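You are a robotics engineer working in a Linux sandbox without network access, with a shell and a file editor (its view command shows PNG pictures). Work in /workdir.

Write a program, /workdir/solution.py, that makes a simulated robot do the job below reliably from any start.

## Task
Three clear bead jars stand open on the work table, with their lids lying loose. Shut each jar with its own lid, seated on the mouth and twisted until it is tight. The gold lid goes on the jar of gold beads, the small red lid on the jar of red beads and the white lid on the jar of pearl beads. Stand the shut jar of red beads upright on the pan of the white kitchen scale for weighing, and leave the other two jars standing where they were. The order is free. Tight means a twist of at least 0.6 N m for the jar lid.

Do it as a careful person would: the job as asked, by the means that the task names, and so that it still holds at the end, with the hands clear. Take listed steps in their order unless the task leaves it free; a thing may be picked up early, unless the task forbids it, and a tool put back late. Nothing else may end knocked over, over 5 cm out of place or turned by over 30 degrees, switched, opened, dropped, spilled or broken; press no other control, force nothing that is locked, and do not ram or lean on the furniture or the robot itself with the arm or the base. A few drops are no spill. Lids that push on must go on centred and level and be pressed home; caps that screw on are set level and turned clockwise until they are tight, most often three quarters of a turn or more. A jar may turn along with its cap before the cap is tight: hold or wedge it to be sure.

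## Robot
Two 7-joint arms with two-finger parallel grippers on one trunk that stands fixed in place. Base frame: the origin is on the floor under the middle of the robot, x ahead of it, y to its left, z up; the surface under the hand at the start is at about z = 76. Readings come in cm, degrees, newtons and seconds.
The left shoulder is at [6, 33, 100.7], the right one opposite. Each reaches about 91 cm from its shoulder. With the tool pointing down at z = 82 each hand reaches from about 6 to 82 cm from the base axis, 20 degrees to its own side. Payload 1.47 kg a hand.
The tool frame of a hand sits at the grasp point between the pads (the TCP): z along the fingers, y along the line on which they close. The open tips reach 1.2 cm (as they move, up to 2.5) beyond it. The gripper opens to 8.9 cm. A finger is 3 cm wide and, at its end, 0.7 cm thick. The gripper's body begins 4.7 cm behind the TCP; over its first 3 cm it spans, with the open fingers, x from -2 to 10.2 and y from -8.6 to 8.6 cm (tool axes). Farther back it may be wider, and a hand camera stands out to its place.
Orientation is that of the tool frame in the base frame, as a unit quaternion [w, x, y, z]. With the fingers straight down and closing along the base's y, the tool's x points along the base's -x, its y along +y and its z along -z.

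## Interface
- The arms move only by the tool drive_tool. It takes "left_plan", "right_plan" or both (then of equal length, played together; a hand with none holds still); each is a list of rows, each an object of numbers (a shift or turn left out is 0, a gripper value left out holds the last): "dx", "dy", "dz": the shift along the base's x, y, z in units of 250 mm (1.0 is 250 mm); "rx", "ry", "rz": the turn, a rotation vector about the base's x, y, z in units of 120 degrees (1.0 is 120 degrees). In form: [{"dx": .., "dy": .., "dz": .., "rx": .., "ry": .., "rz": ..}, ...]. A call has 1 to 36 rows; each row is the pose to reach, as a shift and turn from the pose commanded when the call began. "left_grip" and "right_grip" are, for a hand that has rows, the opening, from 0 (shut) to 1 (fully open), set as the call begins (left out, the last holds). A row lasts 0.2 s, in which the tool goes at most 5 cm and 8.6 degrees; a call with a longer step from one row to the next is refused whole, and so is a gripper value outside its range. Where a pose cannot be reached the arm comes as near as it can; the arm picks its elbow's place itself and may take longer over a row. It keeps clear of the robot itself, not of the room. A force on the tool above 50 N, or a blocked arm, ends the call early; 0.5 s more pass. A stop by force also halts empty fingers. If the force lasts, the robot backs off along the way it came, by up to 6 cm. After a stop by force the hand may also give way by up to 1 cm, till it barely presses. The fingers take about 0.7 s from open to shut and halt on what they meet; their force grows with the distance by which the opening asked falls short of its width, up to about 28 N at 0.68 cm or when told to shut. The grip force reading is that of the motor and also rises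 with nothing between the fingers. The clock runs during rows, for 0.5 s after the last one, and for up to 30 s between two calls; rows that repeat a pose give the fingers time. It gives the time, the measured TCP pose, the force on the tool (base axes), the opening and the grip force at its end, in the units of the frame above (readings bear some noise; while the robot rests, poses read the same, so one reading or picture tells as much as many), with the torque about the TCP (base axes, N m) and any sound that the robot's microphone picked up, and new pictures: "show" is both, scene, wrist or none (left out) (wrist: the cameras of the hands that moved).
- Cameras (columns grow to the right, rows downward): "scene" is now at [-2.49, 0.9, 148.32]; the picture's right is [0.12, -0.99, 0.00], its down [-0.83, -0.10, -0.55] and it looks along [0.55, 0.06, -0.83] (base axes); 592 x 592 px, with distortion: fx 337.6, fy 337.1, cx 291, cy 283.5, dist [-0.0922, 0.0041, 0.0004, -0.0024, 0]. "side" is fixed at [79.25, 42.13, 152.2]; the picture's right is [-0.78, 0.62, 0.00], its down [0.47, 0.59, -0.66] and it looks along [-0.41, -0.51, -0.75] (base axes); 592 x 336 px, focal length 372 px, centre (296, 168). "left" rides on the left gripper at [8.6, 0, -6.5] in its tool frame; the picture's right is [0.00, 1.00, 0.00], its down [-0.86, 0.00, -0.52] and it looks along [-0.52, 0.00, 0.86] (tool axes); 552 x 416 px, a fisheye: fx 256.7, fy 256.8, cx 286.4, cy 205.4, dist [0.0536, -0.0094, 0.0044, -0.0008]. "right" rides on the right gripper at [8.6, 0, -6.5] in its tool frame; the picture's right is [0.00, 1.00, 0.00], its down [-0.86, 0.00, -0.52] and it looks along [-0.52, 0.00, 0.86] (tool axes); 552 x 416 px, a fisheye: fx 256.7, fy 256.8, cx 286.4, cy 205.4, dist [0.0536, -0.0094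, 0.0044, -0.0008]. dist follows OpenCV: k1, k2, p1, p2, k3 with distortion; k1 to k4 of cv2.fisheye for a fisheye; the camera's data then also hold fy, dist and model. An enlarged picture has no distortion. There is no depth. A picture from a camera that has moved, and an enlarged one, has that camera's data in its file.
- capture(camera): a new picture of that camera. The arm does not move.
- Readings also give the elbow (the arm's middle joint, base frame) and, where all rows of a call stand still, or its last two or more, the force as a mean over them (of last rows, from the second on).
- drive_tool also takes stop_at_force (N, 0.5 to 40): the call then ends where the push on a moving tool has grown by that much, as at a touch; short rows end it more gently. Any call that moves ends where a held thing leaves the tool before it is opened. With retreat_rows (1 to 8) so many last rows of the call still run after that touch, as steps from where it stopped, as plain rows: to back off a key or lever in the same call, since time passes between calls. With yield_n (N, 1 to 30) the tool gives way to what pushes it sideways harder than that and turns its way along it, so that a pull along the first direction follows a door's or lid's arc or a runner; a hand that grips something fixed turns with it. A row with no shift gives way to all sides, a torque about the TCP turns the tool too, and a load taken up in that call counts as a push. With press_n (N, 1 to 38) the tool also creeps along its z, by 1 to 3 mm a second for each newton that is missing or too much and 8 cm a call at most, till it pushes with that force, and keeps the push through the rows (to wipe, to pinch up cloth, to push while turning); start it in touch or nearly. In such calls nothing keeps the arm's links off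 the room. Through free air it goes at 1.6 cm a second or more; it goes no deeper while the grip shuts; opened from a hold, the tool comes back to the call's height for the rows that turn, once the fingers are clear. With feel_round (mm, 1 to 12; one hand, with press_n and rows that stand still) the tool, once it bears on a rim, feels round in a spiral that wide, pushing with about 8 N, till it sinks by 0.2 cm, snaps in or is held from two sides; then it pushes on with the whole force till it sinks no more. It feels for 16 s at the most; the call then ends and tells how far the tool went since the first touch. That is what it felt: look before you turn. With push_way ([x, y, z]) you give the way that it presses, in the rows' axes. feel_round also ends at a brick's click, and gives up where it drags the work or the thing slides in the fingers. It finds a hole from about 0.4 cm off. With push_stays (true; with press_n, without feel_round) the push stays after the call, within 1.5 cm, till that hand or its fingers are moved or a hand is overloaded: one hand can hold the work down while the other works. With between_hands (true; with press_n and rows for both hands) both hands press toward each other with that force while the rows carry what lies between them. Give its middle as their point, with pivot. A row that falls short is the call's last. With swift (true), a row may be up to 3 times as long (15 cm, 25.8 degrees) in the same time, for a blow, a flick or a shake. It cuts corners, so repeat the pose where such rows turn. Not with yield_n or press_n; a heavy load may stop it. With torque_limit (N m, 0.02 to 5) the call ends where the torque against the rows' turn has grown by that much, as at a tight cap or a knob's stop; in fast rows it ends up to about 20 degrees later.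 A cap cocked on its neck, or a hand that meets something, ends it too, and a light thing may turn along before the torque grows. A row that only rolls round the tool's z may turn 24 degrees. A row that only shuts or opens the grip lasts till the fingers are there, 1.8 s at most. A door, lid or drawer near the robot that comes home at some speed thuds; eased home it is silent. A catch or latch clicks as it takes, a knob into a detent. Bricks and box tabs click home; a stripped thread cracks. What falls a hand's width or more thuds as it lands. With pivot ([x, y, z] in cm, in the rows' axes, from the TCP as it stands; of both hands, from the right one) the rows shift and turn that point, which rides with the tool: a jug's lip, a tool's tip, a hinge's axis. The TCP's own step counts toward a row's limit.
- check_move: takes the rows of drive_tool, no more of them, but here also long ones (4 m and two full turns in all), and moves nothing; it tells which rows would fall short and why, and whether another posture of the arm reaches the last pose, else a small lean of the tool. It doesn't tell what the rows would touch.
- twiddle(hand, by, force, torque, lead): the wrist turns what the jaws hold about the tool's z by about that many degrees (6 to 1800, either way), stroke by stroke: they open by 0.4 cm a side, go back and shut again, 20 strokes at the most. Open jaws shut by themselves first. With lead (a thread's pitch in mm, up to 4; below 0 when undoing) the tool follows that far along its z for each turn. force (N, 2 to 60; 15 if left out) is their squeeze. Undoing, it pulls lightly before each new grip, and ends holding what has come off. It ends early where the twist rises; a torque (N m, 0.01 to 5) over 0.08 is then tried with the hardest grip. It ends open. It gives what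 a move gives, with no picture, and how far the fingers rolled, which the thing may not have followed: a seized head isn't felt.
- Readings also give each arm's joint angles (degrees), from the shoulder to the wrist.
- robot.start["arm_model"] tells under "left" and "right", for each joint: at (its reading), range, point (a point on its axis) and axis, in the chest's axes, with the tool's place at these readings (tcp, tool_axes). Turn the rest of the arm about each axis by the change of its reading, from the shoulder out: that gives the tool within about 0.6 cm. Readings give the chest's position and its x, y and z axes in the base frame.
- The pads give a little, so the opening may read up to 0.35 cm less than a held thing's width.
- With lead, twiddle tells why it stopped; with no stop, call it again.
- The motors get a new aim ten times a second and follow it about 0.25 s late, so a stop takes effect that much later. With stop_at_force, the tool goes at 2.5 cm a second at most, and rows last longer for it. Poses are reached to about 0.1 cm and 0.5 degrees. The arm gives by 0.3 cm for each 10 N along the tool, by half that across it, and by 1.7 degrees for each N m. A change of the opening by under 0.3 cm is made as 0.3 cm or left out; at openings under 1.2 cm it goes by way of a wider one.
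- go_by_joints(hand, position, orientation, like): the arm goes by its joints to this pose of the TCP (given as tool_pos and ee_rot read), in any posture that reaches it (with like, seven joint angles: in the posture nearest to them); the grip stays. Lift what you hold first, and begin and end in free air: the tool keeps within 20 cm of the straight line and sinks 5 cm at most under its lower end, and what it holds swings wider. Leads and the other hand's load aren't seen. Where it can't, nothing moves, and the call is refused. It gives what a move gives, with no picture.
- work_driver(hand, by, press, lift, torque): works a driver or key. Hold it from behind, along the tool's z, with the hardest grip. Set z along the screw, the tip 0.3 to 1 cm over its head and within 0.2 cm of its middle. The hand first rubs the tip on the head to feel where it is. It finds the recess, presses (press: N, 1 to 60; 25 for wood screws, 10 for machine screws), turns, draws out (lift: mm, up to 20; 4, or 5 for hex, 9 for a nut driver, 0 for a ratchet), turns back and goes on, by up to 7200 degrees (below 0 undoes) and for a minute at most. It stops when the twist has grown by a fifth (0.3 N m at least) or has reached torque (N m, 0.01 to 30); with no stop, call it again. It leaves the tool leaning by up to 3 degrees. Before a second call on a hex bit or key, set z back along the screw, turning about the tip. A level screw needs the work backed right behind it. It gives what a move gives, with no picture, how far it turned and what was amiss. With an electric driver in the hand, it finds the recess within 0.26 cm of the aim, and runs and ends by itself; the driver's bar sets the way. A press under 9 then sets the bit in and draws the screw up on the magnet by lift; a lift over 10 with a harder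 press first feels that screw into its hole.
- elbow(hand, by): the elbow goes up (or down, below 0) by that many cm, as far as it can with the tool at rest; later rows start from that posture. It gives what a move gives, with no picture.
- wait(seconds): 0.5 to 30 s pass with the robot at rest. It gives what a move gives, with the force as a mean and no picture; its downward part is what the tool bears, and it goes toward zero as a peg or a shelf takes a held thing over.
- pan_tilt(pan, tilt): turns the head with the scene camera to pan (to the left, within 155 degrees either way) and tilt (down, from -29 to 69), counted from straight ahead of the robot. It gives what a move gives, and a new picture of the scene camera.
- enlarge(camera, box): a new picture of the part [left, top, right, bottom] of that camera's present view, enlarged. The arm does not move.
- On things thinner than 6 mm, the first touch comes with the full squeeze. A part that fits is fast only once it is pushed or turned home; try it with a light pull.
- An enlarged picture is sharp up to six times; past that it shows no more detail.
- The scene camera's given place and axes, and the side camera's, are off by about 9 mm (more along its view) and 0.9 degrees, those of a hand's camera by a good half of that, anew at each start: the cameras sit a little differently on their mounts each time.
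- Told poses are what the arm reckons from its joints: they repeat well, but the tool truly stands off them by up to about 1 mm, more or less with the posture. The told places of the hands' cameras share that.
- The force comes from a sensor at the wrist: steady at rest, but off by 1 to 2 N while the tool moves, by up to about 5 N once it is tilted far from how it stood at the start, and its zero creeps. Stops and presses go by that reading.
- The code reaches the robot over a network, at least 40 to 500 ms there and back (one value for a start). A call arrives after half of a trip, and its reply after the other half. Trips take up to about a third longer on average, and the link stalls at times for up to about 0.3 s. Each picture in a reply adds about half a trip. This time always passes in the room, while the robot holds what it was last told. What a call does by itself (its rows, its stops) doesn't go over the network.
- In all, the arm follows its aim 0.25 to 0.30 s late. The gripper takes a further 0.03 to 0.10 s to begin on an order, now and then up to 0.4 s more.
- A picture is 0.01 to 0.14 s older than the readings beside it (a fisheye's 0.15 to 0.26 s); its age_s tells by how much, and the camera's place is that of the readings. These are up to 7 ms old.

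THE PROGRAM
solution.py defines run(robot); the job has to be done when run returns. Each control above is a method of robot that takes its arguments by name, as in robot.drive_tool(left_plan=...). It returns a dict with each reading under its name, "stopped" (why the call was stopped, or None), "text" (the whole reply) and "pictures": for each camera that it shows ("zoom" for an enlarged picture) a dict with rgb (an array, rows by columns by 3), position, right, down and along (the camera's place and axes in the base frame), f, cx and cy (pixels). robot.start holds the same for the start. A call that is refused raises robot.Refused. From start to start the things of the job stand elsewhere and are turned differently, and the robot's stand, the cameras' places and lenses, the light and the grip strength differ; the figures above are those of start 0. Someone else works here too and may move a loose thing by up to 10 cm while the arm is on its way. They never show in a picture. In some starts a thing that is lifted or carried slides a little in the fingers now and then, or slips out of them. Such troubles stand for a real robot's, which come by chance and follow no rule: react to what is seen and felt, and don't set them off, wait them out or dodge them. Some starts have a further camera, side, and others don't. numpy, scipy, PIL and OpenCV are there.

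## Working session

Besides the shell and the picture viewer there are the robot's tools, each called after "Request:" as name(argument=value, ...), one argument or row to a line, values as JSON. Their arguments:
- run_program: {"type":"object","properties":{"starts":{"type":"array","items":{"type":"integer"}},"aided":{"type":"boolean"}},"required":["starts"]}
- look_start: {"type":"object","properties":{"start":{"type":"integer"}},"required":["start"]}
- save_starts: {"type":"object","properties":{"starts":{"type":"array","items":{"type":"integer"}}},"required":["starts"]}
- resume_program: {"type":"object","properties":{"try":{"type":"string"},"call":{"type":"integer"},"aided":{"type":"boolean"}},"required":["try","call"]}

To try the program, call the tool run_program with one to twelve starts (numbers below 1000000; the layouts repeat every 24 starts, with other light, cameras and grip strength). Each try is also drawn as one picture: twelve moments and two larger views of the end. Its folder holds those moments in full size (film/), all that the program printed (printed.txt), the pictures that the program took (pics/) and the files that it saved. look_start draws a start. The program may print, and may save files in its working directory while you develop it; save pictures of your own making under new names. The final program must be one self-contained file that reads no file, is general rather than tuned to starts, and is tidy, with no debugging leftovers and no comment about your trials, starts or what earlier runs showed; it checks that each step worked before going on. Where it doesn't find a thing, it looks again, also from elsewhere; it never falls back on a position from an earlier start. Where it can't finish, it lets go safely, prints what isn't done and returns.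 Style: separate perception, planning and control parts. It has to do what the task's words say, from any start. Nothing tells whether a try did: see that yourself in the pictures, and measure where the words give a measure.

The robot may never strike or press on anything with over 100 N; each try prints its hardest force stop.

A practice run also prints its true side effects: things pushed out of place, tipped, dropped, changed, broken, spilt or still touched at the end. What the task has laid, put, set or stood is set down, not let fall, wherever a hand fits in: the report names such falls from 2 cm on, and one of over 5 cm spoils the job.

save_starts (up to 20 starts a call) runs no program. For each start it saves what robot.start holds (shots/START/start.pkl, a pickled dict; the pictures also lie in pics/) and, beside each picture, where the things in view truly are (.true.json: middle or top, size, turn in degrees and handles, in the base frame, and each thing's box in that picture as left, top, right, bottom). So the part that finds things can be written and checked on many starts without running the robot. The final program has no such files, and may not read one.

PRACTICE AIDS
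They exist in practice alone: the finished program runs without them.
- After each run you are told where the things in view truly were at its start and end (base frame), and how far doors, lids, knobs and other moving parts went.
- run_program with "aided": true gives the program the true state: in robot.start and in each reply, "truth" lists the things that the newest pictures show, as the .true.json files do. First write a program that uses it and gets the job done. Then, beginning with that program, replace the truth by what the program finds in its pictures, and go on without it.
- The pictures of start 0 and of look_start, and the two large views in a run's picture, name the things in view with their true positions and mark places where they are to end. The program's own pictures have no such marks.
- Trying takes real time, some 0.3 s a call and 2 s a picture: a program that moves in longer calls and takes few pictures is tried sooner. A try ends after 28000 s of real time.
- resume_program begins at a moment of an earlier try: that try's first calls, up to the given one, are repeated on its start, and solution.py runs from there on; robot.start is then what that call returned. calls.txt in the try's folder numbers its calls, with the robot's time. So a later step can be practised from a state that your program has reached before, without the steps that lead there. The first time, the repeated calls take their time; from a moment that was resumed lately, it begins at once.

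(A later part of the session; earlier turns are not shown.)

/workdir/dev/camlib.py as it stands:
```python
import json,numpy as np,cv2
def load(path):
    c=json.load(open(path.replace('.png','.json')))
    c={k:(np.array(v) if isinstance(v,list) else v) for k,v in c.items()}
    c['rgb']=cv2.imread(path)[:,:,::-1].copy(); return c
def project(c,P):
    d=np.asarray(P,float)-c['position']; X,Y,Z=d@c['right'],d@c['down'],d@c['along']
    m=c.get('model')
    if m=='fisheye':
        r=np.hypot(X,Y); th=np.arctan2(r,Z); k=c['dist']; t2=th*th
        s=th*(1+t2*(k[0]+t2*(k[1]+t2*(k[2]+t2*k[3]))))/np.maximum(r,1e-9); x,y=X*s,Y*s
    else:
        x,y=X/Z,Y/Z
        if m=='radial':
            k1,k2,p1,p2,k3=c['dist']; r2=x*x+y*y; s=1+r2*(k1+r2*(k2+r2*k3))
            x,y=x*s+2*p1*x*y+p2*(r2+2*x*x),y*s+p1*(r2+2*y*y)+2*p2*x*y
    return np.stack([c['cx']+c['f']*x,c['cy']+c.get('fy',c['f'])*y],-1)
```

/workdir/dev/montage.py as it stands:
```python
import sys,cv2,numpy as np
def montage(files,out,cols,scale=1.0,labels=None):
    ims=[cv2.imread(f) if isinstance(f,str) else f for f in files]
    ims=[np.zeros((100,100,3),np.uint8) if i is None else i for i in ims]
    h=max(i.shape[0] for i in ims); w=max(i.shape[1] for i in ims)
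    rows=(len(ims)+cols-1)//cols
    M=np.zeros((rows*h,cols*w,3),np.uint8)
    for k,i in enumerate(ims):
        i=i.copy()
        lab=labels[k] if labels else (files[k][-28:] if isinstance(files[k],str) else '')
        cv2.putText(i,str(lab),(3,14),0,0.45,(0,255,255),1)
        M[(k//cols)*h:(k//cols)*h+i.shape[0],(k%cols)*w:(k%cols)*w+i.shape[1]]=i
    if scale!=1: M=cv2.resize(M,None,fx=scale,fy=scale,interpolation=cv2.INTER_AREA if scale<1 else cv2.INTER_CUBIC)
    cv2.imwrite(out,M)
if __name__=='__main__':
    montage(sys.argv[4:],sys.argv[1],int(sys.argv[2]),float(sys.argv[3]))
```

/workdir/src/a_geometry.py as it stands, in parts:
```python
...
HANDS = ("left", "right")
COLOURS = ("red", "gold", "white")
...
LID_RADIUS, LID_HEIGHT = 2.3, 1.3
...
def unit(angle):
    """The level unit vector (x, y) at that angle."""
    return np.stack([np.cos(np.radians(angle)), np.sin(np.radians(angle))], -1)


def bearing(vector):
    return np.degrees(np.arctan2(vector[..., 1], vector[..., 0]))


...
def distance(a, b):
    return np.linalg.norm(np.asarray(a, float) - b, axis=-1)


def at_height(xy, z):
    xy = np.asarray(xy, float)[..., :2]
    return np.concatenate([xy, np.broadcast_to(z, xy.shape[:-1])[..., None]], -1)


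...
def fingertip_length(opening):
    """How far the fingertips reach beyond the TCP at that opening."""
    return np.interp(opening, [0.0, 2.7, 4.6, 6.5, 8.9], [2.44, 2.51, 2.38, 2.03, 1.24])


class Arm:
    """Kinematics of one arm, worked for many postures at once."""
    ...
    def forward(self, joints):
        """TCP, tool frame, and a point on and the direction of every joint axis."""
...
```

View /tmp/m1.png

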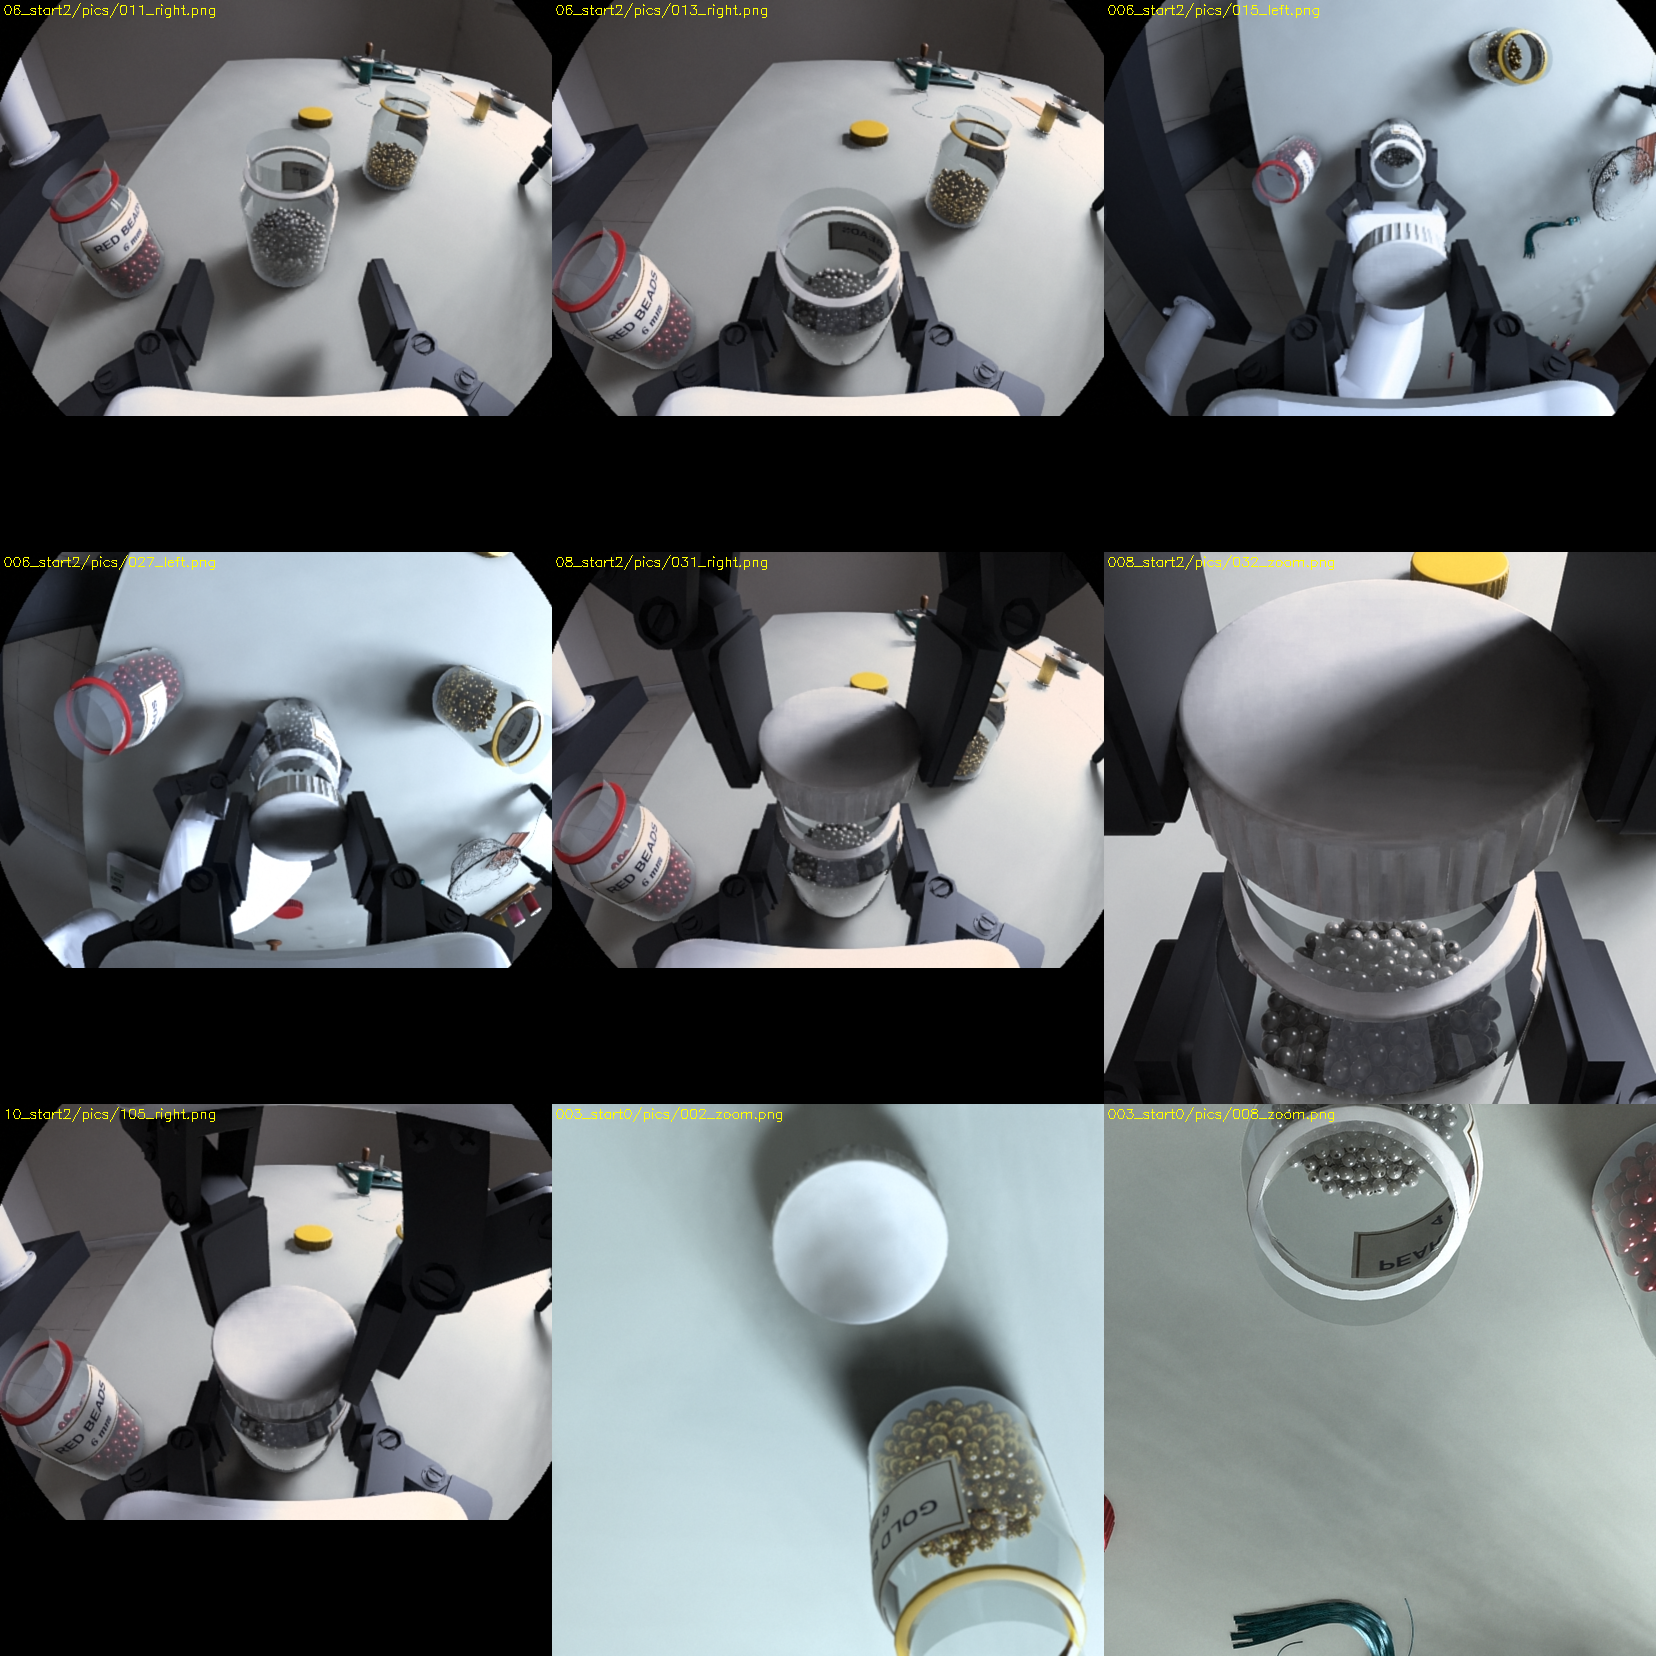

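```bash
cd /workdir && cat >> src/a_geometry.py <<'E'

    def spheres(self, joints, opening):
        """Balls (x, y, z, radius) that cover the hand and the arm, for each posture."""
        tcp, frame, points, axes = self.forward(joints)
        wrist, elbow = points[:, 5], points[:, 3]
        forearm = axes[:, 4] * np.sign(((elbow - wrist) * axes[:, 4]).sum(1))[:, None]
        centres = [wrist + 4.0 * axes[:, 5], wrist - 4.0 * axes[:, 5]]
        centres += [wrist + length * forearm for length in (6.0, 12.0, 19.0, 27.0)]
        centres += [elbow, (elbow + self.shoulder) / 2]
        radii = np.broadcast_to([4.3, 4.3, 4.6, 4.8, 5.2, 6.0, 8.0, 8.0], (len(tcp), 8))
        links = np.concatenate([np.stack(centres, 1), radii[..., None]], 2)
        return np.concatenate([hand_spheres(tcp, frame, opening), links], 1)


FINGER_BALLS, HAND_BALLS = 12, 33


def hand_spheres(tcp, frame, opening):
    """Balls (x, y, z, radius) that cover a hand at these poses; those of the fingers come first."""
    gap, tip = opening / 2, fingertip_length(opening)
    fingers = [(x, gap + out, tip - back, 0.75) for x in (-0.8, 0.8)
               for out, back in ((0.5, 0.75), (0.6, 2.1), (0.7, 3.4))]
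    linkage = [(0, gap + 1.8, tip - 5.4, 1.4), (0, gap + 3.4, tip - 7.5, 1.5), (0, gap / 2 + 3.5, -7.0, 1.5)]
    housing = [(0, 3.0, -6.7, 2.5), (0, 1.7, -10.0, 3.4), (0, 0.8, -13.3, 4.0), (-3.9, 1.0, -10.0, 2.3)]
    balls = [(x, side * y, z, r) for x, y, z, r in fingers + linkage + housing for side in (-1, 1)]
    balls += [(0, 0, -6.7, 2.5), (0, 0, -17.5, 4.8), (0, 0, -21.5, 4.6), (0, 0, -25.5, 4.6)]
    balls += [(9.2, 0, -8.2, 2.4), (6.5, 0, -10.3, 1.7), (4.2, 0, -12.0, 1.7)]
    balls = np.array(balls)
    centres = np.asarray(tcp)[..., None, :] + balls[:, :3] @ np.swapaxes(frame, -1, -2)
    return np.concatenate([centres, np.broadcast_to(balls[:, 3:], centres.shape[:-1] + (1,))], -1)
E
cat > src/b_perception.py <<'E'


# ======================================================================================
# Perception
# ======================================================================================

COLLAR_HEIGHT, COLLAR_RADIUS, COLLAR_TUBE = 7.45, 2.17, 0.14
LID_TOP_RADIUS = 2.25


class View:
    """A picture with its camera. Its three channels are redness, yellowness and whiteness."""

    def __init__(self, picture, camera, robot_balls):
        self.camera = camera
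        self.lens = {key: value for key, value in picture.items() if key != "rgb"}
        self.told_eye = np.array(picture["position"], float)
        self.told_axes = np.array([picture["right"], picture["down"], picture["along"]], float)
        self.eye, self.axes = self.told_eye, self.told_axes
        rgb = picture["rgb"].astype(np.float32)
        grey = rgb.mean(2)
        lit = (grey > np.percentile(grey, 40)) & (rgb.max(2) < 250)
        if lit.any():
            cast = np.median(rgb[lit] / grey[lit, None], 0)
            rgb = np.where(rgb.min(2, keepdims=True) < 250, np.minimum(rgb / cast, 255), rgb)
        red, green, blue = np.moveaxis(rgb, 2, 0)
        self.channels = np.dstack([red - green - 0.5 * np.abs(green - blue), green - blue, rgb.min(2)])
        self.open = self._unhidden(robot_balls)

    def _unhidden(self, balls):
        """The pixels that show the room, not the robot or the rim of a fisheye."""
        height, width = self.channels.shape[:2]
        mask = np.ones((height, width), np.uint8)
        if self.lens.get("model") == "fisheye":
            columns, rows = np.meshgrid(np.arange(width), np.arange(height))
            mask[np.hypot(columns - self.lens["cx"], rows - self.lens["cy"]) > 1.05 * self.lens["f"]] = 0
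        ranges = distance(balls[:, :3], self.eye)
        ahead = (balls[:, :3] - self.eye) @ self.axes[2] > 0.4 * ranges
        for ball, span in zip(balls[ahead], ranges[ahead]):
            if span > ball[3] + 2.0:
                radius = 1.1 * self.lens["f"] * np.arcsin(ball[3] / span) + 3
                cv2.circle(mask, tuple(int(v) for v in self.project(ball[:3])), int(radius), 0, -1)
        return mask

    def project(self, points):
        x, y, z = np.moveaxis((points - self.eye) @ self.axes.T, -1, 0)
        lens = self.lens
        if lens.get("model") == "fisheye":
            off_axis = np.maximum(np.hypot(x, y), 1e-9)
            angle = np.minimum(np.arctan2(off_axis, z), 1.5)
            scale = angle * np.polyval(np.r_[lens["dist"][::-1], 1.0], angle ** 2) / off_axis
            x, y = x * scale, y * scale
        else:
            z = np.maximum(z, 0.6 * np.hypot(x, y) + 1e-9)
            x, y = x / z, y / z
            if lens.get("model") == "radial":
                k1, k2, p1, p2, k3 = lens["dist"]
                square = x * x + y * y
                scale = np.polyval([k3, k2, k1, 1.0], square)
                x, y = (x * scale + 2 * p1 * x * y + p2 * (square + 2 * x * x),
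                        y * scale + 2 * p2 * x * y + p1 * (square + 2 * y * y))
        return np.stack([lens["cx"] + lens["f"] * x, lens["cy"] + lens.get("fy", lens["f"]) * y], -1)

    def sample(self, points, image=None):
        """The picture's values at a two-dimensional array of points, and which of them it shows."""
        pixels = self.project(points).astype(np.float32)
        values = cv2.remap(self.channels if image is None else image, pixels, None, cv2.INTER_LINEAR,
                           borderMode=cv2.BORDER_REPLICATE)
        return values, cv2.remap(self.open, pixels, None, cv2.INTER_NEAREST) > 0

    def pixel_size(self, point):
        """How many cm a pixel spans at that point."""
        return distance(point, self.eye) / self.lens["f"]


class Grid:
    """A level grid over the part of the table that the hands can work on."""

    def __init__(self, step, low=(24.0, -58.0), high=(100.0, 58.0)):
        self.step, self.low = step, np.array(low, float)
        axes = [np.arange(a, b + step / 2, step) for a, b in zip(low, high)]
        self.places = np.stack(np.meshgrid(*axes, indexing="ij"), -1)
        self.shape = self.places.shape[:2]

    def shifted(self, image, offset):
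        """What the image holds at that offset from each place."""
        along_rows, along_columns = np.asarray(offset) / self.step
        matrix = np.float32([[1, 0, -along_columns], [0, 1, -along_rows]])
        return cv2.warpAffine(image, matrix, image.shape[1::-1], borderMode=cv2.BORDER_REPLICATE)

    def best(self, scores):
        index = np.unravel_index(np.argmax(scores), self.shape)
        return self.places[index], float(scores[index])


def likeness(view, grid, kind, height):
    """For each place and colour: how much the picture there looks like a jar's collar, or like a
    lid's top, at that height (1 at most); and the places for which the picture can tell."""
    image, shown = view.sample(at_height(grid.places, height))
    image = cv2.GaussianBlur(image, (0, 0), 0.1 / grid.step)
    towards_eye = view.eye[:2] - grid.places
    wall = LID_HEIGHT * towards_eye / (view.eye[2] - height)
    total, spread = np.zeros(image.shape, np.float32), np.zeros(image.shape, np.float32)
    directions = unit(np.arange(0, 360, 18.0))
    core = cv2.blur(image, (int(2.0 / grid.step) | 1,) * 2)
    for direction in directions:
        if kind == "jar":
            inner, ring, outer = (grid.shifted(image, (COLLAR_RADIUS + d) * direction) for d in (-0.45, 0, 0.45))
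            contrast = 0.7 * (ring - np.maximum(inner, outer)) + 0.3 * (ring - np.minimum(inner, outer))
        else:
            inner, outer, beyond = (grid.shifted(image, (LID_RADIUS + d) * direction) for d in (-0.4, 0.35, 1.3))
            contrast = inner - outer
            near_side = (wall @ direction > 0.1)[..., None]
            contrast[..., :2] = np.where(near_side, inner - np.minimum(outer, beyond), contrast)[..., :2]
            spread += np.abs(inner - core) / len(directions)
        total += np.clip(contrast / (np.abs(contrast) + np.float32([15, 15, 10])), -0.6, 1) / len(directions)
    if kind == "lid":
        roughness = np.sqrt(np.maximum(cv2.blur((image - cv2.GaussianBlur(image, (0, 0), 0.4 / grid.step)) ** 2,
                                                (int(2.6 / grid.step) | 1,) * 2), 0)).max(2, keepdims=True)
        total = np.maximum(total, 0) / (1 + (roughness / 8) ** 2)
    clear = cv2.blur(shown.astype(np.float32), (int(4.6 / grid.step) | 1,) * 2) > 0.85
    steep = np.linalg.norm(towards_eye, axis=2) < 2.2 * (view.eye[2] - height)
    return total, clear & steep
E
cat > dev/data.py <<'E'
import json,glob,pickle,os,re,sys,time
for f in sorted(glob.glob('/workdir/src/*.py')): exec(compile(open(f).read(),f,'exec'))
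sys.path.insert(0,'/workdir/dev')
from camlib import load
from montage import montage
np.set_printoptions(suppress=True,precision=2,linewidth=200)
RUNS=sorted(glob.glob('/workdir/runs/01[23]_start*'),key=lambda p:int(p.split('start')[1]))
def truth_of(s):
    th={}
    for f in glob.glob(f'/workdir/shots/{s%24}/pics/*.true.json'):
        for t in json.load(open(f))['things']:
            if 'centre' in t or 'top' in t: th[t['name']]=t
    S=np.array(th['kitchen scale']['centre'][:2]) if 'kitchen scale' in th else np.array(th['kitchen scale pan']['top'][:2])-[1.8,0]
    o=S-[49,-27]
    T={('jar',c):np.array(th[n+' bead jar']['centre'][:2]) for c,n in (('red','red'),('gold','gold'),('white','pearl'))}
    T.update({('lid','white'):o+[46,14],('lid','gold'):o+[57,26],('lid','red'):o+[67,-21]})
    return T,S
def load_run(path):
    s=int(path.split('start')[1]); L=json.load(open(path+'/log.json'))
    arms={h:Arm(L[0]['arm_model'][h],np.array(L[0]['chest position'])) for h in HANDS}
    files=[f for f in sorted(glob.glob(path+'/pics/*.png')) if '/000_' not in f and 'scene' not in f]
    views=[]
    for f,rec in zip(files,[L[1],L[1]]+L[2:]):
        balls=np.concatenate([arms[h].spheres(np.array(rec[h+'_joint angles']),rec[h+'_grip_width'])[0] for h in HANDS])
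        p=load(f); v=View(p,rec['tag'],balls); v.rgb=p['rgb']; v.file=f; views.append(v)
    return s,views,arms,L
E
cat > dev/t_det.py <<'E'
exec(open('/workdir/dev/data.py').read())
g=Grid(0.2)
for path in RUNS[:int(sys.argv[1])]:
    s,views,arms,L=load_run(path); T,S=truth_of(s); t=time.time()
    for kind,h in (('jar',76+COLLAR_HEIGHT),('lid',77.3)):
        M=[likeness(v,g,kind,h) for v in views]
        for ci,c in enumerate(COLOURS):
            near=distance(g.places,T[kind,c])<2.0; out=[]
            for m,ok in M:
                a=m[...,ci][near&ok]; 
                if ok[near].mean()<0.9: out.append('    -    '); continue
                far=ok&~near
                if c!='red':
                    for c2 in COLOURS: far&=distance(g.places,T[kind,c2])>2
                out.append('%.2f/%.2f'%(a.max(),m[...,ci][far].max()))
            print(s,kind,c.ljust(5),' '.join(out))
print(time.time()-t)
ims=[]
for v in views[2:5]+views[:1]:
    im=v.rgb[:,:,::-1].copy(); im[v.open==0]=im[v.open==0]//2+np.uint8([100,0,0]); ims.append(im)
montage(ims,'/tmp/m1.png',4,0.7)
E
python3 dev/t_det.py 4
```

```text
0 jar red   0.59/0.16 0.64/0.14 0.66/0.15 0.69/0.16     -     0.66/0.10 0.73/0.10     -    
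0 jar gold  0.50/0.13     -     0.64/0.12 0.63/0.10 0.64/0.11 0.03/0.08     -     0.37/0.11
0 jar white     -     0.76/0.32 0.54/0.26 0.81/0.33     -     0.85/0.35 0.81/0.26     -    
0 lid red       -     0.73/0.54 0.68/0.32     -     0.69/0.50 0.74/0.30 0.80/0.41 0.78/0.34
0 lid gold  0.36/0.45     -     0.48/0.31 0.71/0.33 0.79/0.23 0.69/0.42     -     0.48/0.29
0 lid white 0.73/0.61     -     0.81/0.79 0.78/0.75 0.76/0.71 0.81/0.51 0.77/0.48     -    
1 jar red       -     0.75/0.62 0.39/0.15     -     0.23/0.10 0.28/0.23 0.34/0.12 0.22/0.22
1 jar gold  0.69/0.48 0.72/0.52 0.65/0.11 0.70/0.09 0.45/0.09 0.38/0.14 0.22/0.11 0.35/0.10
1 jar white     -     0.81/0.32 0.58/0.27 0.82/0.31 0.43/0.24 0.40/0.50 0.33/0.26     -    
1 lid red       -     0.80/0.35 0.61/0.34     -     0.36/0.36 0.51/0.38 0.63/0.30 0.61/0.31
1 lid gold  0.37/0.65     -     0.65/0.42 0.71/0.33 0.78/0.22 0.63/0.21     -     0.50/0.52
1 lid white 0.87/0.79     -     0.82/0.70 0.81/0.53 0.83/0.56 0.56/0.52 0.72/0.52     -    
2 jar red   0.68/0.12     -     0.74/0.14 0.67/0.12     -     0.61/0.13 0.63/0.14     -    
2 jar gold  0.55/0.10     -     0.41/0.16 0.62/0.09 0.72/0.11 0.21/0.08     -         -    
2 jar white 0.79/0.29     -     0.52/0.50 0.69/0.36 0.46/0.27 0.73/0.32 0.54/0.28 0.38/0.23
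2 lid red       -     0.77/0.63 0.54/0.41     -     0.68/0.44 0.60/0.22 0.75/0.35 0.72/0.28
2 lid gold  0.45/0.39     -         -         -     0.71/0.29 0.64/0.21     -     0.62/0.43
2 lid white 0.79/0.61     -     0.70/0.51 0.82/0.59 0.84/0.51 0.65/0.54     -     0.36/0.54
3 jar red   0.75/0.12 0.75/0.14 0.55/0.16 0.62/0.18 0.31/0.18     -     0.42/0.10 0.44/0.11
3 jar gold  0.65/0.11     -     0.27/0.19 0.51/0.18 0.58/0.13     -         -         -    
3 jar white 0.82/0.32     -     0.66/0.29 0.76/0.28 0.76/0.24 0.58/0.21     -     0.46/0.46
3 lid red       -     0.78/0.23 0.69/0.32     -     0.60/0.39 0.71/0.28 0.72/0.33 0.68/0.39
3 lid gold  0.64/0.41     -     0.72/0.22 0.68/0.44 0.76/0.30     -         -     0.56/0.59
3 lid white 0.73/0.63     -     0.83/0.73 0.82/0.52 0.79/0.54     -         -         -    
2.929905414581299
```

View /tmp/m1.png

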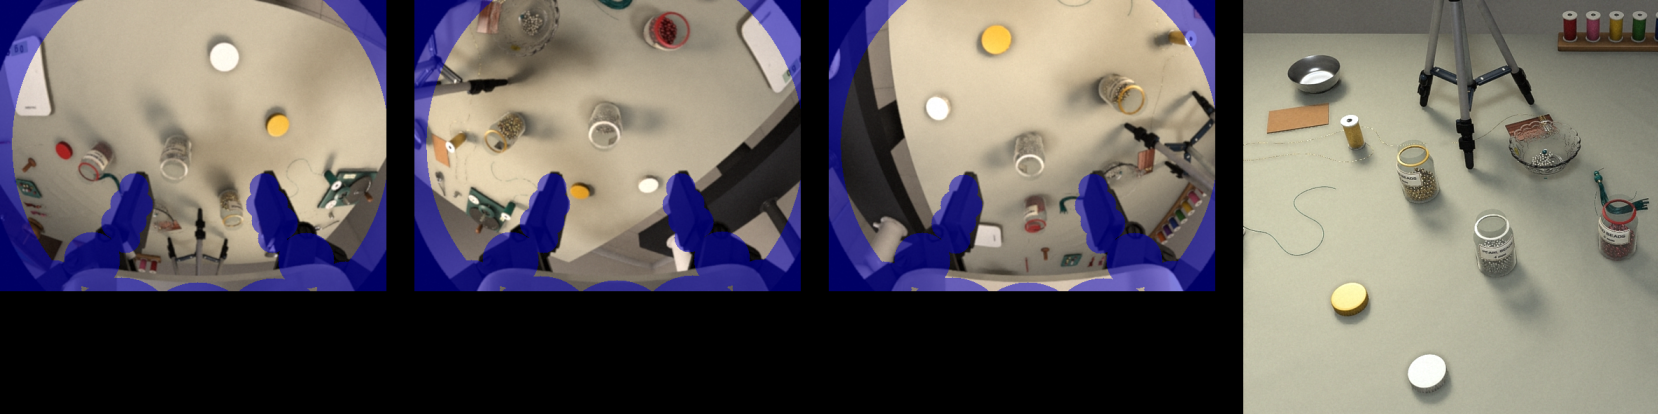

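```bash
cd /workdir && cat > dev/t_fp.py <<'E'
exec(open('/workdir/dev/data.py').read())
g=Grid(0.2); F=[];P=[]
def crop(v,p,h):
    u=v.project(np.r_[p,h]); s=5/v.pixel_size(np.r_[p,h])
    M=np.float32([[s/60,0,u[0]-s],[0,s/60,u[1]-s]])
    return cv2.warpAffine(v.rgb[:,:,::-1],M,(120,120),flags=cv2.INTER_LINEAR|cv2.WARP_INVERSE_MAP)
kind=sys.argv[1]; h=77.3 if kind=='lid' else 76+COLLAR_HEIGHT
for path in RUNS[::int(sys.argv[2])]:
    s,views,arms,L=load_run(path); T,S=truth_of(s)
    for v in views:
        m,ok=likeness(v,g,kind,h)
        for ci,c in enumerate(COLOURS):
            far=ok.copy()
            for c2 in COLOURS: far&=distance(g.places,T[kind,c2])>3.5
            p,sc=g.best(np.where(far,m[...,ci],-1)); F.append((sc,c,crop(v,p,h)))
            near=distance(g.places,T[kind,c])<(3 if v.camera=='scene' else 1.8)
            if ok[near].mean()>0.9:
                p,sc=g.best(np.where(near,m[...,ci],-1)); P.append((sc,c,crop(v,p,h)))
F.sort(key=lambda a:-a[0]); P.sort(key=lambda a:a[0])
for c in COLOURS: print(c,'true',np.percentile([a[0] for a in P if a[1]==c],[0,5,25,50,90]),'false',np.percentile([a[0] for a in F if a[1]==c],[50,75,95,100]))
A=[]
for c in COLOURS: A+=[a for a in F if a[1]==c][:14]
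for c in COLOURS: A+=[a for a in P if a[1]==c][:14]
montage([a[2] for a in A],'/tmp/m1.png',14,1.0,labels=['%s %.2f'%(a[1],a[0]) for a in A])
E
python3 dev/t_fp.py lid 1
```

```text
red true [0.3  0.46 0.64 0.69 0.78] false [0.32 0.36 0.44 0.67]
gold true [0.06 0.09 0.48 0.63 0.75] false [0.21 0.27 0.42 0.5 ]
white true [0.1  0.44 0.76 0.79 0.83] false [0.54 0.59 0.72 0.79]
```

View /tmp/m1.png

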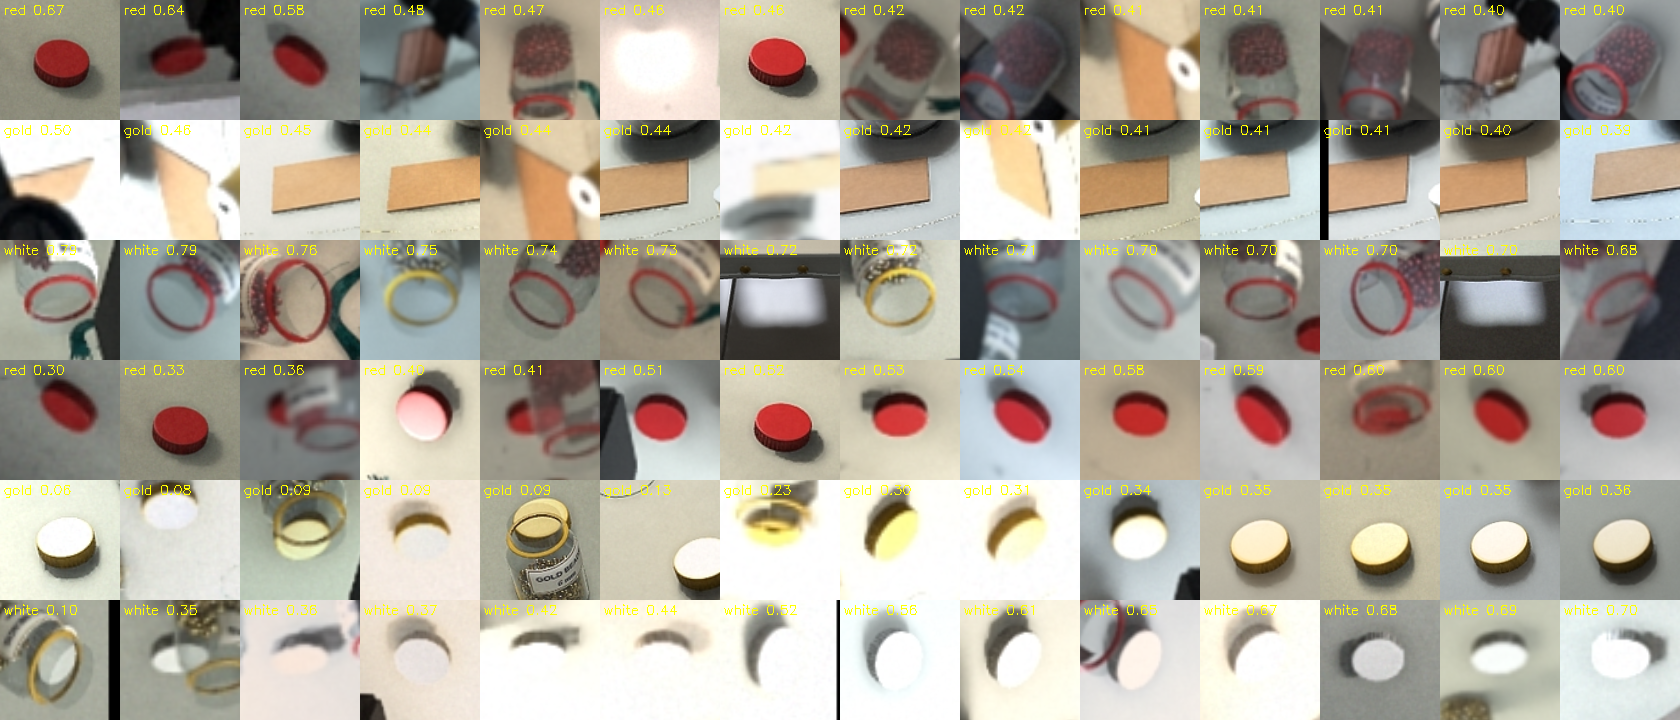

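```bash
cd /workdir && python3 - <<'E'
s=open('src/b_perception.py').read()
s=s[:s.index('def likeness')]
s=s.replace('''            mask[np.hypot(columns - self.lens["cx"], rows - self.lens["cy"]) > 1.05 * self.lens["f"]] = 0
''','''            across, down = (columns - self.lens["cx"]) / self.lens["f"], (rows - self.lens["cy"]) / self.lens["f"]
            mask[(np.hypot(across, down) > 1.08) | (down > 0.66)] = 0
''')
s=s.replace('''    def best(self, scores):
        index = np.unravel_index(np.argmax(scores), self.shape)
        return self.places[index], float(scores[index])
''','''    def mean_around(self, image, width):
        return cv2.blur(image, (int(width / self.step) | 1,) * 2)

    def peaks(self, scores, least):
        """Place and score of the highest local peaks."""
        tops = (scores >= least) & (scores == ndimage.maximum_filter(scores, int(3.0 / self.step)))
        order = np.argsort(-scores[tops])[:12]
        return zip(self.places[tops][order], scores[tops][order])
''')
s=s.replace('''    def pixel_size(self, point):''','''    def shows(self, centre, radius):
        """Whether a level disc lies open to this camera, and is seen from well above."""
        rim = centre + at_height(radius * unit(np.arange(0, 360, 30.0)), 0.0)
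        steep = distance(centre[:2], self.eye[:2]) < 2.0 * (self.eye[2] - centre[2])
        return steep and self.sample(rim[None])[1].mean() > 0.9

    def pixel_size(self, point):''')
s+='''@dataclass
class Sighting:
    view: View
    colour: str
    point: np.ndarray
    score: float


def soften(contrast):
    """Squash contrasts of the three channels into -0.6 to 1, so that no single one prevails."""
    return np.clip(contrast / (np.abs(contrast) + np.float32([15, 15, 10])), -0.6, 1)


def level_picture(view, grid, height):
    """The picture laid onto the grid at that height, and the places where it shows a lid's width."""
    image, shown = view.sample(at_height(grid.places, height))
    clear = grid.mean_around(shown.astype(np.float32), 2 * LID_RADIUS) > 0.8
    steep = distance(grid.places, view.eye[:2]) < 2.2 * (view.eye[2] - height)
    return cv2.GaussianBlur(image, (0, 0), 0.1 / grid.step), clear & steep


def sight_collars(view, grid, height):
    """Open jars, told by the thin coloured ring under their mouth."""
    image, usable = level_picture(view, grid, height)
    scores, directions = 0.0, unit(np.arange(0, 360, 18.0))
    for direction in directions:
        inner, ring, outer = (grid.shifted(image, (COLLAR_RADIUS + d) * direction) for d in (-0.45, 0, 0.45))
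        scores += soften(ring - 0.7 * np.maximum(inner, outer) - 0.3 * np.minimum(inner, outer)) / len(directions)
    return [Sighting(view, colour, at_height(place, height), score + (0.0 if colour == "white" else 0.12))
            for channel, colour in enumerate(COLOURS)
            for place, score in grid.peaks(scores[..., channel] * usable, 0.35 if colour == "white" else 0.22)]


def sight_lids(view, grid, height):
    """Lids with their top at that height: plain discs that stand out from what lies around."""
    image, usable = level_picture(view, grid, height)
    scores, directions = 0.0, unit(np.arange(0, 360, 18.0))
    for direction in directions:
        inner, outer, beyond = (grid.shifted(image, (LID_TOP_RADIUS + d) * direction) for d in (-0.3, 0.3, 1.0))
        further_in = grid.shifted(image, (LID_TOP_RADIUS - 0.9) * direction)
        edge = soften(inner - outer - 0.6 * np.abs(further_in - inner))
        scores += (0.65 * edge + 0.35 * soften(inner - beyond)).max(2) / len(directions)
    detail = image - cv2.GaussianBlur(image, (0, 0), 0.4 / grid.step)
    scores /= 1 + grid.mean_around(detail ** 2, 2.4).max(2) / 100
    points = [(at_height(place, height), score) for place, score in grid.peaks(scores * usable, 0.33)]
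    return [Sighting(view, lid_colour(view, point), point, score) for point, score in points]


def lid_colour(view, top):
    """A lid's colour, from its top and also from its wall, as glare can turn a top white."""
    facing = bearing(view.eye - top) + np.arange(-50, 51, 10.0)
    face = top + at_height(1.3 * unit(np.linspace(0, 330, len(facing))), 0.0)
    wall = top + at_height(LID_RADIUS * unit(facing), -0.45 * LID_HEIGHT)
    redness, yellowness, whiteness = np.median(view.sample(np.stack([face, wall]))[0], 1).T
    if (redness / (whiteness + 40)).max() > 0.4:
        return "red"
    return "gold" if (yellowness / (whiteness + 40)).max() > 0.25 else "white"


def outline(kind, centre, eye):
    """Points on the edges that a round thing shows to that eye, and the outward way across each."""
    radial = at_height(unit(np.arange(0, 360, 4.0)), 0.0)
    if kind == "collar":
        points = centre + COLLAR_RADIUS * radial
    else:
        points = centre + LID_TOP_RADIUS * radial
    if kind == "lid in the air":
        near = radial @ (eye - centre) > LID_RADIUS
        points[near] = centre + LID_RADIUS * radial[near] - [0, 0, LID_HEIGHT]
    across = np.cross(np.cross([0, 0, 1.0], radial), eye - points)
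    across /= np.linalg.norm(across, axis=1, keepdims=True)
    if kind == "collar":
        return np.r_[points + COLLAR_TUBE * across, points - COLLAR_TUBE * across], np.r_[across, -across]
    return points, across


def fit_outline(view, kind, colour, centre, reach=0.4, rise=0.0):
    """Shift a round thing, up to `reach` sideways and `rise` in height, till its outline lies on the
    picture's edges. Gives its centre, and how well it fits (1 at most)."""
    centre = np.array(centre, float)
    pixel = view.pixel_size(centre)
    for blur, steps in ((max(reach / 5, pixel), 12), (max(0.03, 0.7 * pixel), 8), (max(0.02, 0.7 * pixel), 6)):
        points, across = outline(kind, centre, view.eye)
        offsets = np.arange(-90, 91) * (1.5 * (reach + rise) + 4 * blur) / 90
        spacing = offsets[1] - offsets[0]
        values, shown = view.sample(points[:, None] + offsets[:, None] * across[:, None])
        values = ndimage.uniform_filter1d(values, 3, axis=0)
        falls = -ndimage.gaussian_filter1d(values, blur / spacing, axis=1, order=1) * 2.5 * blur / spacing
        edges = falls[..., COLOURS.index(colour)] if kind == "collar" else np.linalg.norm(falls, axis=2)
        edges = np.maximum(edges, 0) * shown
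        edges /= edges.max(1, keepdims=True) + 8.0
        sideways = np.linspace(-reach, reach, 2 * steps + 1)
        shifts = np.array(list(itertools.product(sideways, sideways, np.unique(np.linspace(-rise, rise, 9)))))
        columns = shifts @ across.T / spacing + 90
        rows = np.broadcast_to(np.arange(len(points)), columns.shape)
        scores = ndimage.map_coordinates(edges, [rows, columns], order=1).mean(1)
        centre += shifts[np.argmax(scores)]
        reach, rise = reach / 3, rise / 3
    return centre, float(scores.max())


def agree(sightings, views, slack):
    """The group of sightings that the views back best, less what speaks against it; and that backing."""
    best, best_backing = [], 0.0
    for seed in sightings:
        group, backing = [], 0.0
        for view in views:
            near = [s for s in sightings if s.view is view
                    and distance(s.point, seed.point) < slack[view.camera] + slack[seed.view.camera]]
            if near:
                group.append(max(near, key=lambda s: s.score))
                backing += group[-1].score - 0.4
            elif view.shows(seed.point, LID_RADIUS):
                backing -= 0.15
        if backing > best_backing:
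            best, best_backing = group, backing
    return best, best_backing
'''
open('src/b_perception.py','w').write(s)
E
cat > dev/t_det.py <<'E'
exec(open('/workdir/dev/data.py').read())
g=Grid(0.2); ST={}
for path in RUNS[:int(sys.argv[1])]:
    s,views,arms,L=load_run(path); T,S=truth_of(s); t=time.time(); line=[]
    for kind,h,f in (('jar',76+COLLAR_HEIGHT,sight_collars),('lid',77.3,sight_lids)):
        A=[x for v in views for x in f(v,g,h)]
        for c in COLOURS:
            mine=[x for x in A if x.colour==c]
            grp,b=agree(mine,views,dict(scene=4,left=1,right=1))
            e=max([distance(x.point[:2],T[kind,c]) for x in grp if x.view.camera!='scene'] or [9])
            rest=[x for x in mine if distance(x.point[:2],T[kind,c])>6]
            g2,b2=agree(rest,views,dict(scene=4,left=1,right=1))
            line.append('%s%s n%d %.1f/%.1f e%.1f'%(kind[0],c[0],len(grp),b,b2,e))
            for x in mine:
                d=min(distance(x.point[:2],T[kind,c2]) for c2 in COLOURS); ok=distance(x.point[:2],T[kind,c])<(5 if x.view.camera=='scene' else 2)
                ST.setdefault((kind,c,'true' if ok else 'wrongcol' if d<3 else 'false'),[]).append(x.score)
    print(s,' | '.join(line),'%.1f'%(time.time()-t))
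for k in sorted(ST): print(k,len(ST[k]),np.percentile(ST[k],[0,5,50,95,100]))
E
python3 dev/t_det.py 16
```

```text
0 jr n8 2.8/0.0 e1.1 | jg n5 1.2/0.0 e0.9 | jw n5 1.8/0.0 e1.6 | lr n6 2.2/0.0 e1.0 | lg n6 2.0/0.0 e1.3 | lw n6 2.3/0.5 e1.1 4.0
1 jr n5 0.4/0.0 e0.9 | jg n7 1.8/0.0 e1.3 | jw n7 1.5/0.0 e0.6 | lr n5 1.7/0.0 e1.3 | lg n6 2.2/0.0 e1.8 | lw n6 2.5/0.6 e1.7 3.8
2 jr n5 1.9/0.0 e0.8 | jg n4 1.2/0.0 e0.7 | jw n7 1.3/0.0 e0.9 | lr n5 1.7/0.0 e0.9 | lg n5 1.7/0.0 e1.4 | lw n7 2.5/0.4 e1.0 3.8
3 jr n7 1.9/0.0 e0.9 | jg n4 0.9/0.0 e0.6 | jw n6 1.6/0.0 e1.2 | lr n6 2.1/0.0 e0.8 | lg n5 1.7/0.0 e1.8 | lw n6 2.7/0.7 e1.0 3.7
4 jr n6 2.2/0.0 e0.9 | jg n5 1.7/0.0 e0.8 | jw n6 0.8/0.0 e1.1 | lr n6 2.2/0.0 e0.8 | lg n6 2.0/0.0 e1.1 | lw n7 3.0/0.5 e0.9 3.6
5 jr n8 2.6/0.0 e1.3 | jg n5 1.1/0.0 e2.2 | jw n6 1.6/0.0 e1.3 | lr n5 1.8/0.0 e1.6 | lg n4 1.5/0.0 e2.4 | lw n6 2.1/0.5 e2.2 3.8
7 jr n6 2.3/0.0 e0.7 | jg n4 1.0/0.0 e0.9 | jw n6 2.2/0.0 e0.8 | lr n6 2.1/0.0 e0.9 | lg n6 2.2/0.0 e2.0 | lw n7 3.3/0.5 e1.2 3.7
8 jr n8 2.8/0.0 e0.8 | jg n4 0.7/0.0 e1.4 | jw n6 2.2/0.0 e0.7 | lr n6 2.3/0.0 e1.6 | lg n4 1.4/0.0 e0.8 | lw n6 2.4/0.5 e0.9 3.8
9 jr n5 0.8/0.0 e1.7 | jg n5 1.3/0.0 e1.4 | jw n5 1.4/0.0 e0.6 | lr n6 1.7/0.0 e1.8 | lg n6 2.0/0.0 e2.2 | lw n7 3.2/0.6 e1.5 3.6
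10 jr n3 1.0/0.0 e0.6 | jg n4 0.8/0.0 e1.7 | jw n5 1.1/0.0 e1.1 | lr n6 2.1/0.0 e1.0 | lg n3 0.6/0.0 e1.8 | lw n7 3.2/0.5 e1.2 3.9
11 jr n5 1.4/0.0 e1.4 | jg n3 1.1/0.0 e0.5 | jw n6 1.0/0.0 e1.0 | lr n6 2.2/0.0 e1.6 | lg n5 1.4/0.0 e1.4 | lw n5 1.6/0.5 e1.0 3.8
13 jr n5 1.0/0.0 e1.4 | jg n7 1.4/0.0 e1.9 | jw n5 0.8/0.0 e1.5 | lr n6 2.1/0.0 e1.3 | lg n3 1.0/0.0 e0.4 | lw n6 1.8/0.6 e3.1 4.2
16 jr n7 1.7/0.0 e2.6 | jg n0 0.0/0.0 e9.0 | jw n3 1.1/0.0 e0.5 | lr n6 1.8/0.0 e4.1 | lg n6 1.9/0.0 e1.8 | lw n7 3.1/0.5 e1.2 4.3
19 jr n4 0.7/0.0 e0.7 | jg n5 0.8/0.0 e1.0 | jw n5 0.7/0.0 e2.6 | lr n5 1.7/0.0 e1.2 | lg n6 2.1/0.0 e1.6 | lw n8 3.5/0.3 e1.0 4.5
20 jr n6 1.9/0.0 e0.9 | jg n7 2.6/0.0 e1.4 | jw n6 1.7/0.0 e1.0 | lr n6 2.3/0.0 e2.1 | lg n6 2.3/0.0 e1.2 | lw n6 2.8/0.5 e0.8 4.4
22 jr n7 2.3/0.0 e1.0 | jg n5 1.4/0.0 e1.2 | jw n5 1.6/0.0 e1.0 | lr n7 2.6/0.0 e1.1 | lg n3 1.2/0.0 e0.8 | lw n4 1.7/0.5 e1.0 4.2
('jar', 'gold', 'false') 4 [0.35 0.35 0.42 0.53 0.54]
('jar', 'gold', 'true') 75 [0.34 0.39 0.7  0.82 0.89]
('jar', 'gold', 'wrongcol') 2 [0.35 0.35 0.36 0.37 0.37]
('jar', 'red', 'false') 7 [0.35 0.36 0.39 0.44 0.45]
('jar', 'red', 'true') 94 [0.35 0.4  0.75 0.87 0.89]
('jar', 'red', 'wrongcol') 1 [0.34 0.34 0.34 0.34 0.34]
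('jar', 'white', 'false') 30 [0.35 0.36 0.39 0.48 0.51]
('jar', 'white', 'true') 89 [0.36 0.39 0.69 0.84 0.85]
('jar', 'white', 'wrongcol') 13 [0.35 0.36 0.39 0.49 0.51]
('lid', 'gold', 'false') 8 [0.4  0.41 0.43 0.55 0.56]
('lid', 'gold', 'true') 78 [0.49 0.6  0.77 0.85 0.88]
('lid', 'gold', 'wrongcol') 3 [0.62 0.62 0.64 0.65 0.65]
('lid', 'red', 'false') 15 [0.37 0.38 0.45 0.59 0.6 ]
('lid', 'red', 'true') 90 [0.42 0.64 0.77 0.84 0.86]
('lid', 'red', 'wrongcol') 1 [0.79 0.79 0.79 0.79 0.79]
('lid', 'white', 'false') 1233 [0.33 0.37 0.45 0.54 0.76]
('lid', 'white', 'true') 101 [0.33 0.54 0.85 0.89 0.9 ]
('lid', 'white', 'wrongcol') 3 [0.47 0.47 0.47 0.71 0.73]
```

```bash
cd /workdir && cat > dev/t_miss.py <<'E'
exec(open('/workdir/dev/data.py').read())
g=Grid(0.2); P=[]
def crop(v,p,h,half=5,n=140):
    u=v.project(np.r_[p,h]); s=half/v.pixel_size(np.r_[p,h])
    M=np.float32([[2*s/n,0,u[0]-s],[0,2*s/n,u[1]-s]])
    return cv2.warpAffine(v.rgb[:,:,::-1],M,(n,n),flags=cv2.INTER_LINEAR|cv2.WARP_INVERSE_MAP)
for path in RUNS:
    s,views,arms,L=load_run(path); T,S=truth_of(s)
    for kind,h,f in (('jar',76+COLLAR_HEIGHT,sight_collars),('lid',77.3,sight_lids)):
        for v in views:
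            A=f(v,g,h)
            for c in COLOURS:
                p=np.r_[T[kind,c],h]
                if not v.shows(p,2.3): continue
                near=[x for x in A if distance(x.point,p)<(5 if v.camera=='scene' else 2.5)]
                sc=max([x.score for x in near if x.colour==c],default=0)
                q=v.pixel_size(p)*distance(p,v.eye)/(v.eye[2]-h)
                wrong=[x.colour for x in near if x.colour!=c and x.score>0.55]
                P.append((sc,kind,c,s,v.camera,q,crop(v,p[:2],h),wrong))
for lo,hi in ((0,.1),(.1,.13),(.13,.16),(.16,.2),(.2,.25),(.25,1)):
    for kind in ('jar','lid'):
        for sc in (True,False):
            a=[x[0] for x in P if x[1]==kind and lo<=x[5]<hi and (x[4]=='scene')==sc]
            if a: print(kind,lo,hi,'scene' if sc else 'wrist',len(a),np.percentile(a,[0,10,50]))
A=sorted([x for x in P if x[5]<0.2],key=lambda a:a[0])[:36]
montage([a[6] for a in A],'/tmp/m1.png',12,1.0,labels=['%d %s%s %.2f %s %s'%(a[3],a[1][0],a[2][0],a[0],a[4][0],''.join(w[0] for w in a[7])) for a in A])
E
python3 dev/t_miss.py
```

```text
jar 0 0.1 scene 8 [0.69 0.74 0.78]
jar 0 0.1 wrist 16 [0.38 0.51 0.78]
jar 0.1 0.13 scene 23 [0.62 0.72 0.81]
jar 0.1 0.13 wrist 32 [0.   0.47 0.76]
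lid 0.1 0.13 scene 20 [0.76 0.79 0.86]
lid 0.1 0.13 wrist 22 [0.76 0.8  0.85]
jar 0.13 0.16 scene 20 [0.56 0.67 0.8 ]
jar 0.13 0.16 wrist 40 [0.   0.54 0.74]
lid 0.13 0.16 scene 21 [0.   0.76 0.82]
lid 0.13 0.16 wrist 41 [0.71 0.78 0.83]
jar 0.16 0.2 scene 11 [0.53 0.54 0.8 ]
jar 0.16 0.2 wrist 29 [0.36 0.48 0.63]
lid 0.16 0.2 scene 8 [0.75 0.77 0.82]
lid 0.16 0.2 wrist 53 [0.   0.71 0.8 ]
jar 0.2 0.25 wrist 18 [0.   0.43 0.57]
lid 0.2 0.25 wrist 24 [0.   0.74 0.81]
jar 0.25 1 wrist 52 [0.   0.34 0.5 ]
lid 0.25 1 wrist 77 [0.   0.48 0.7 ]
```

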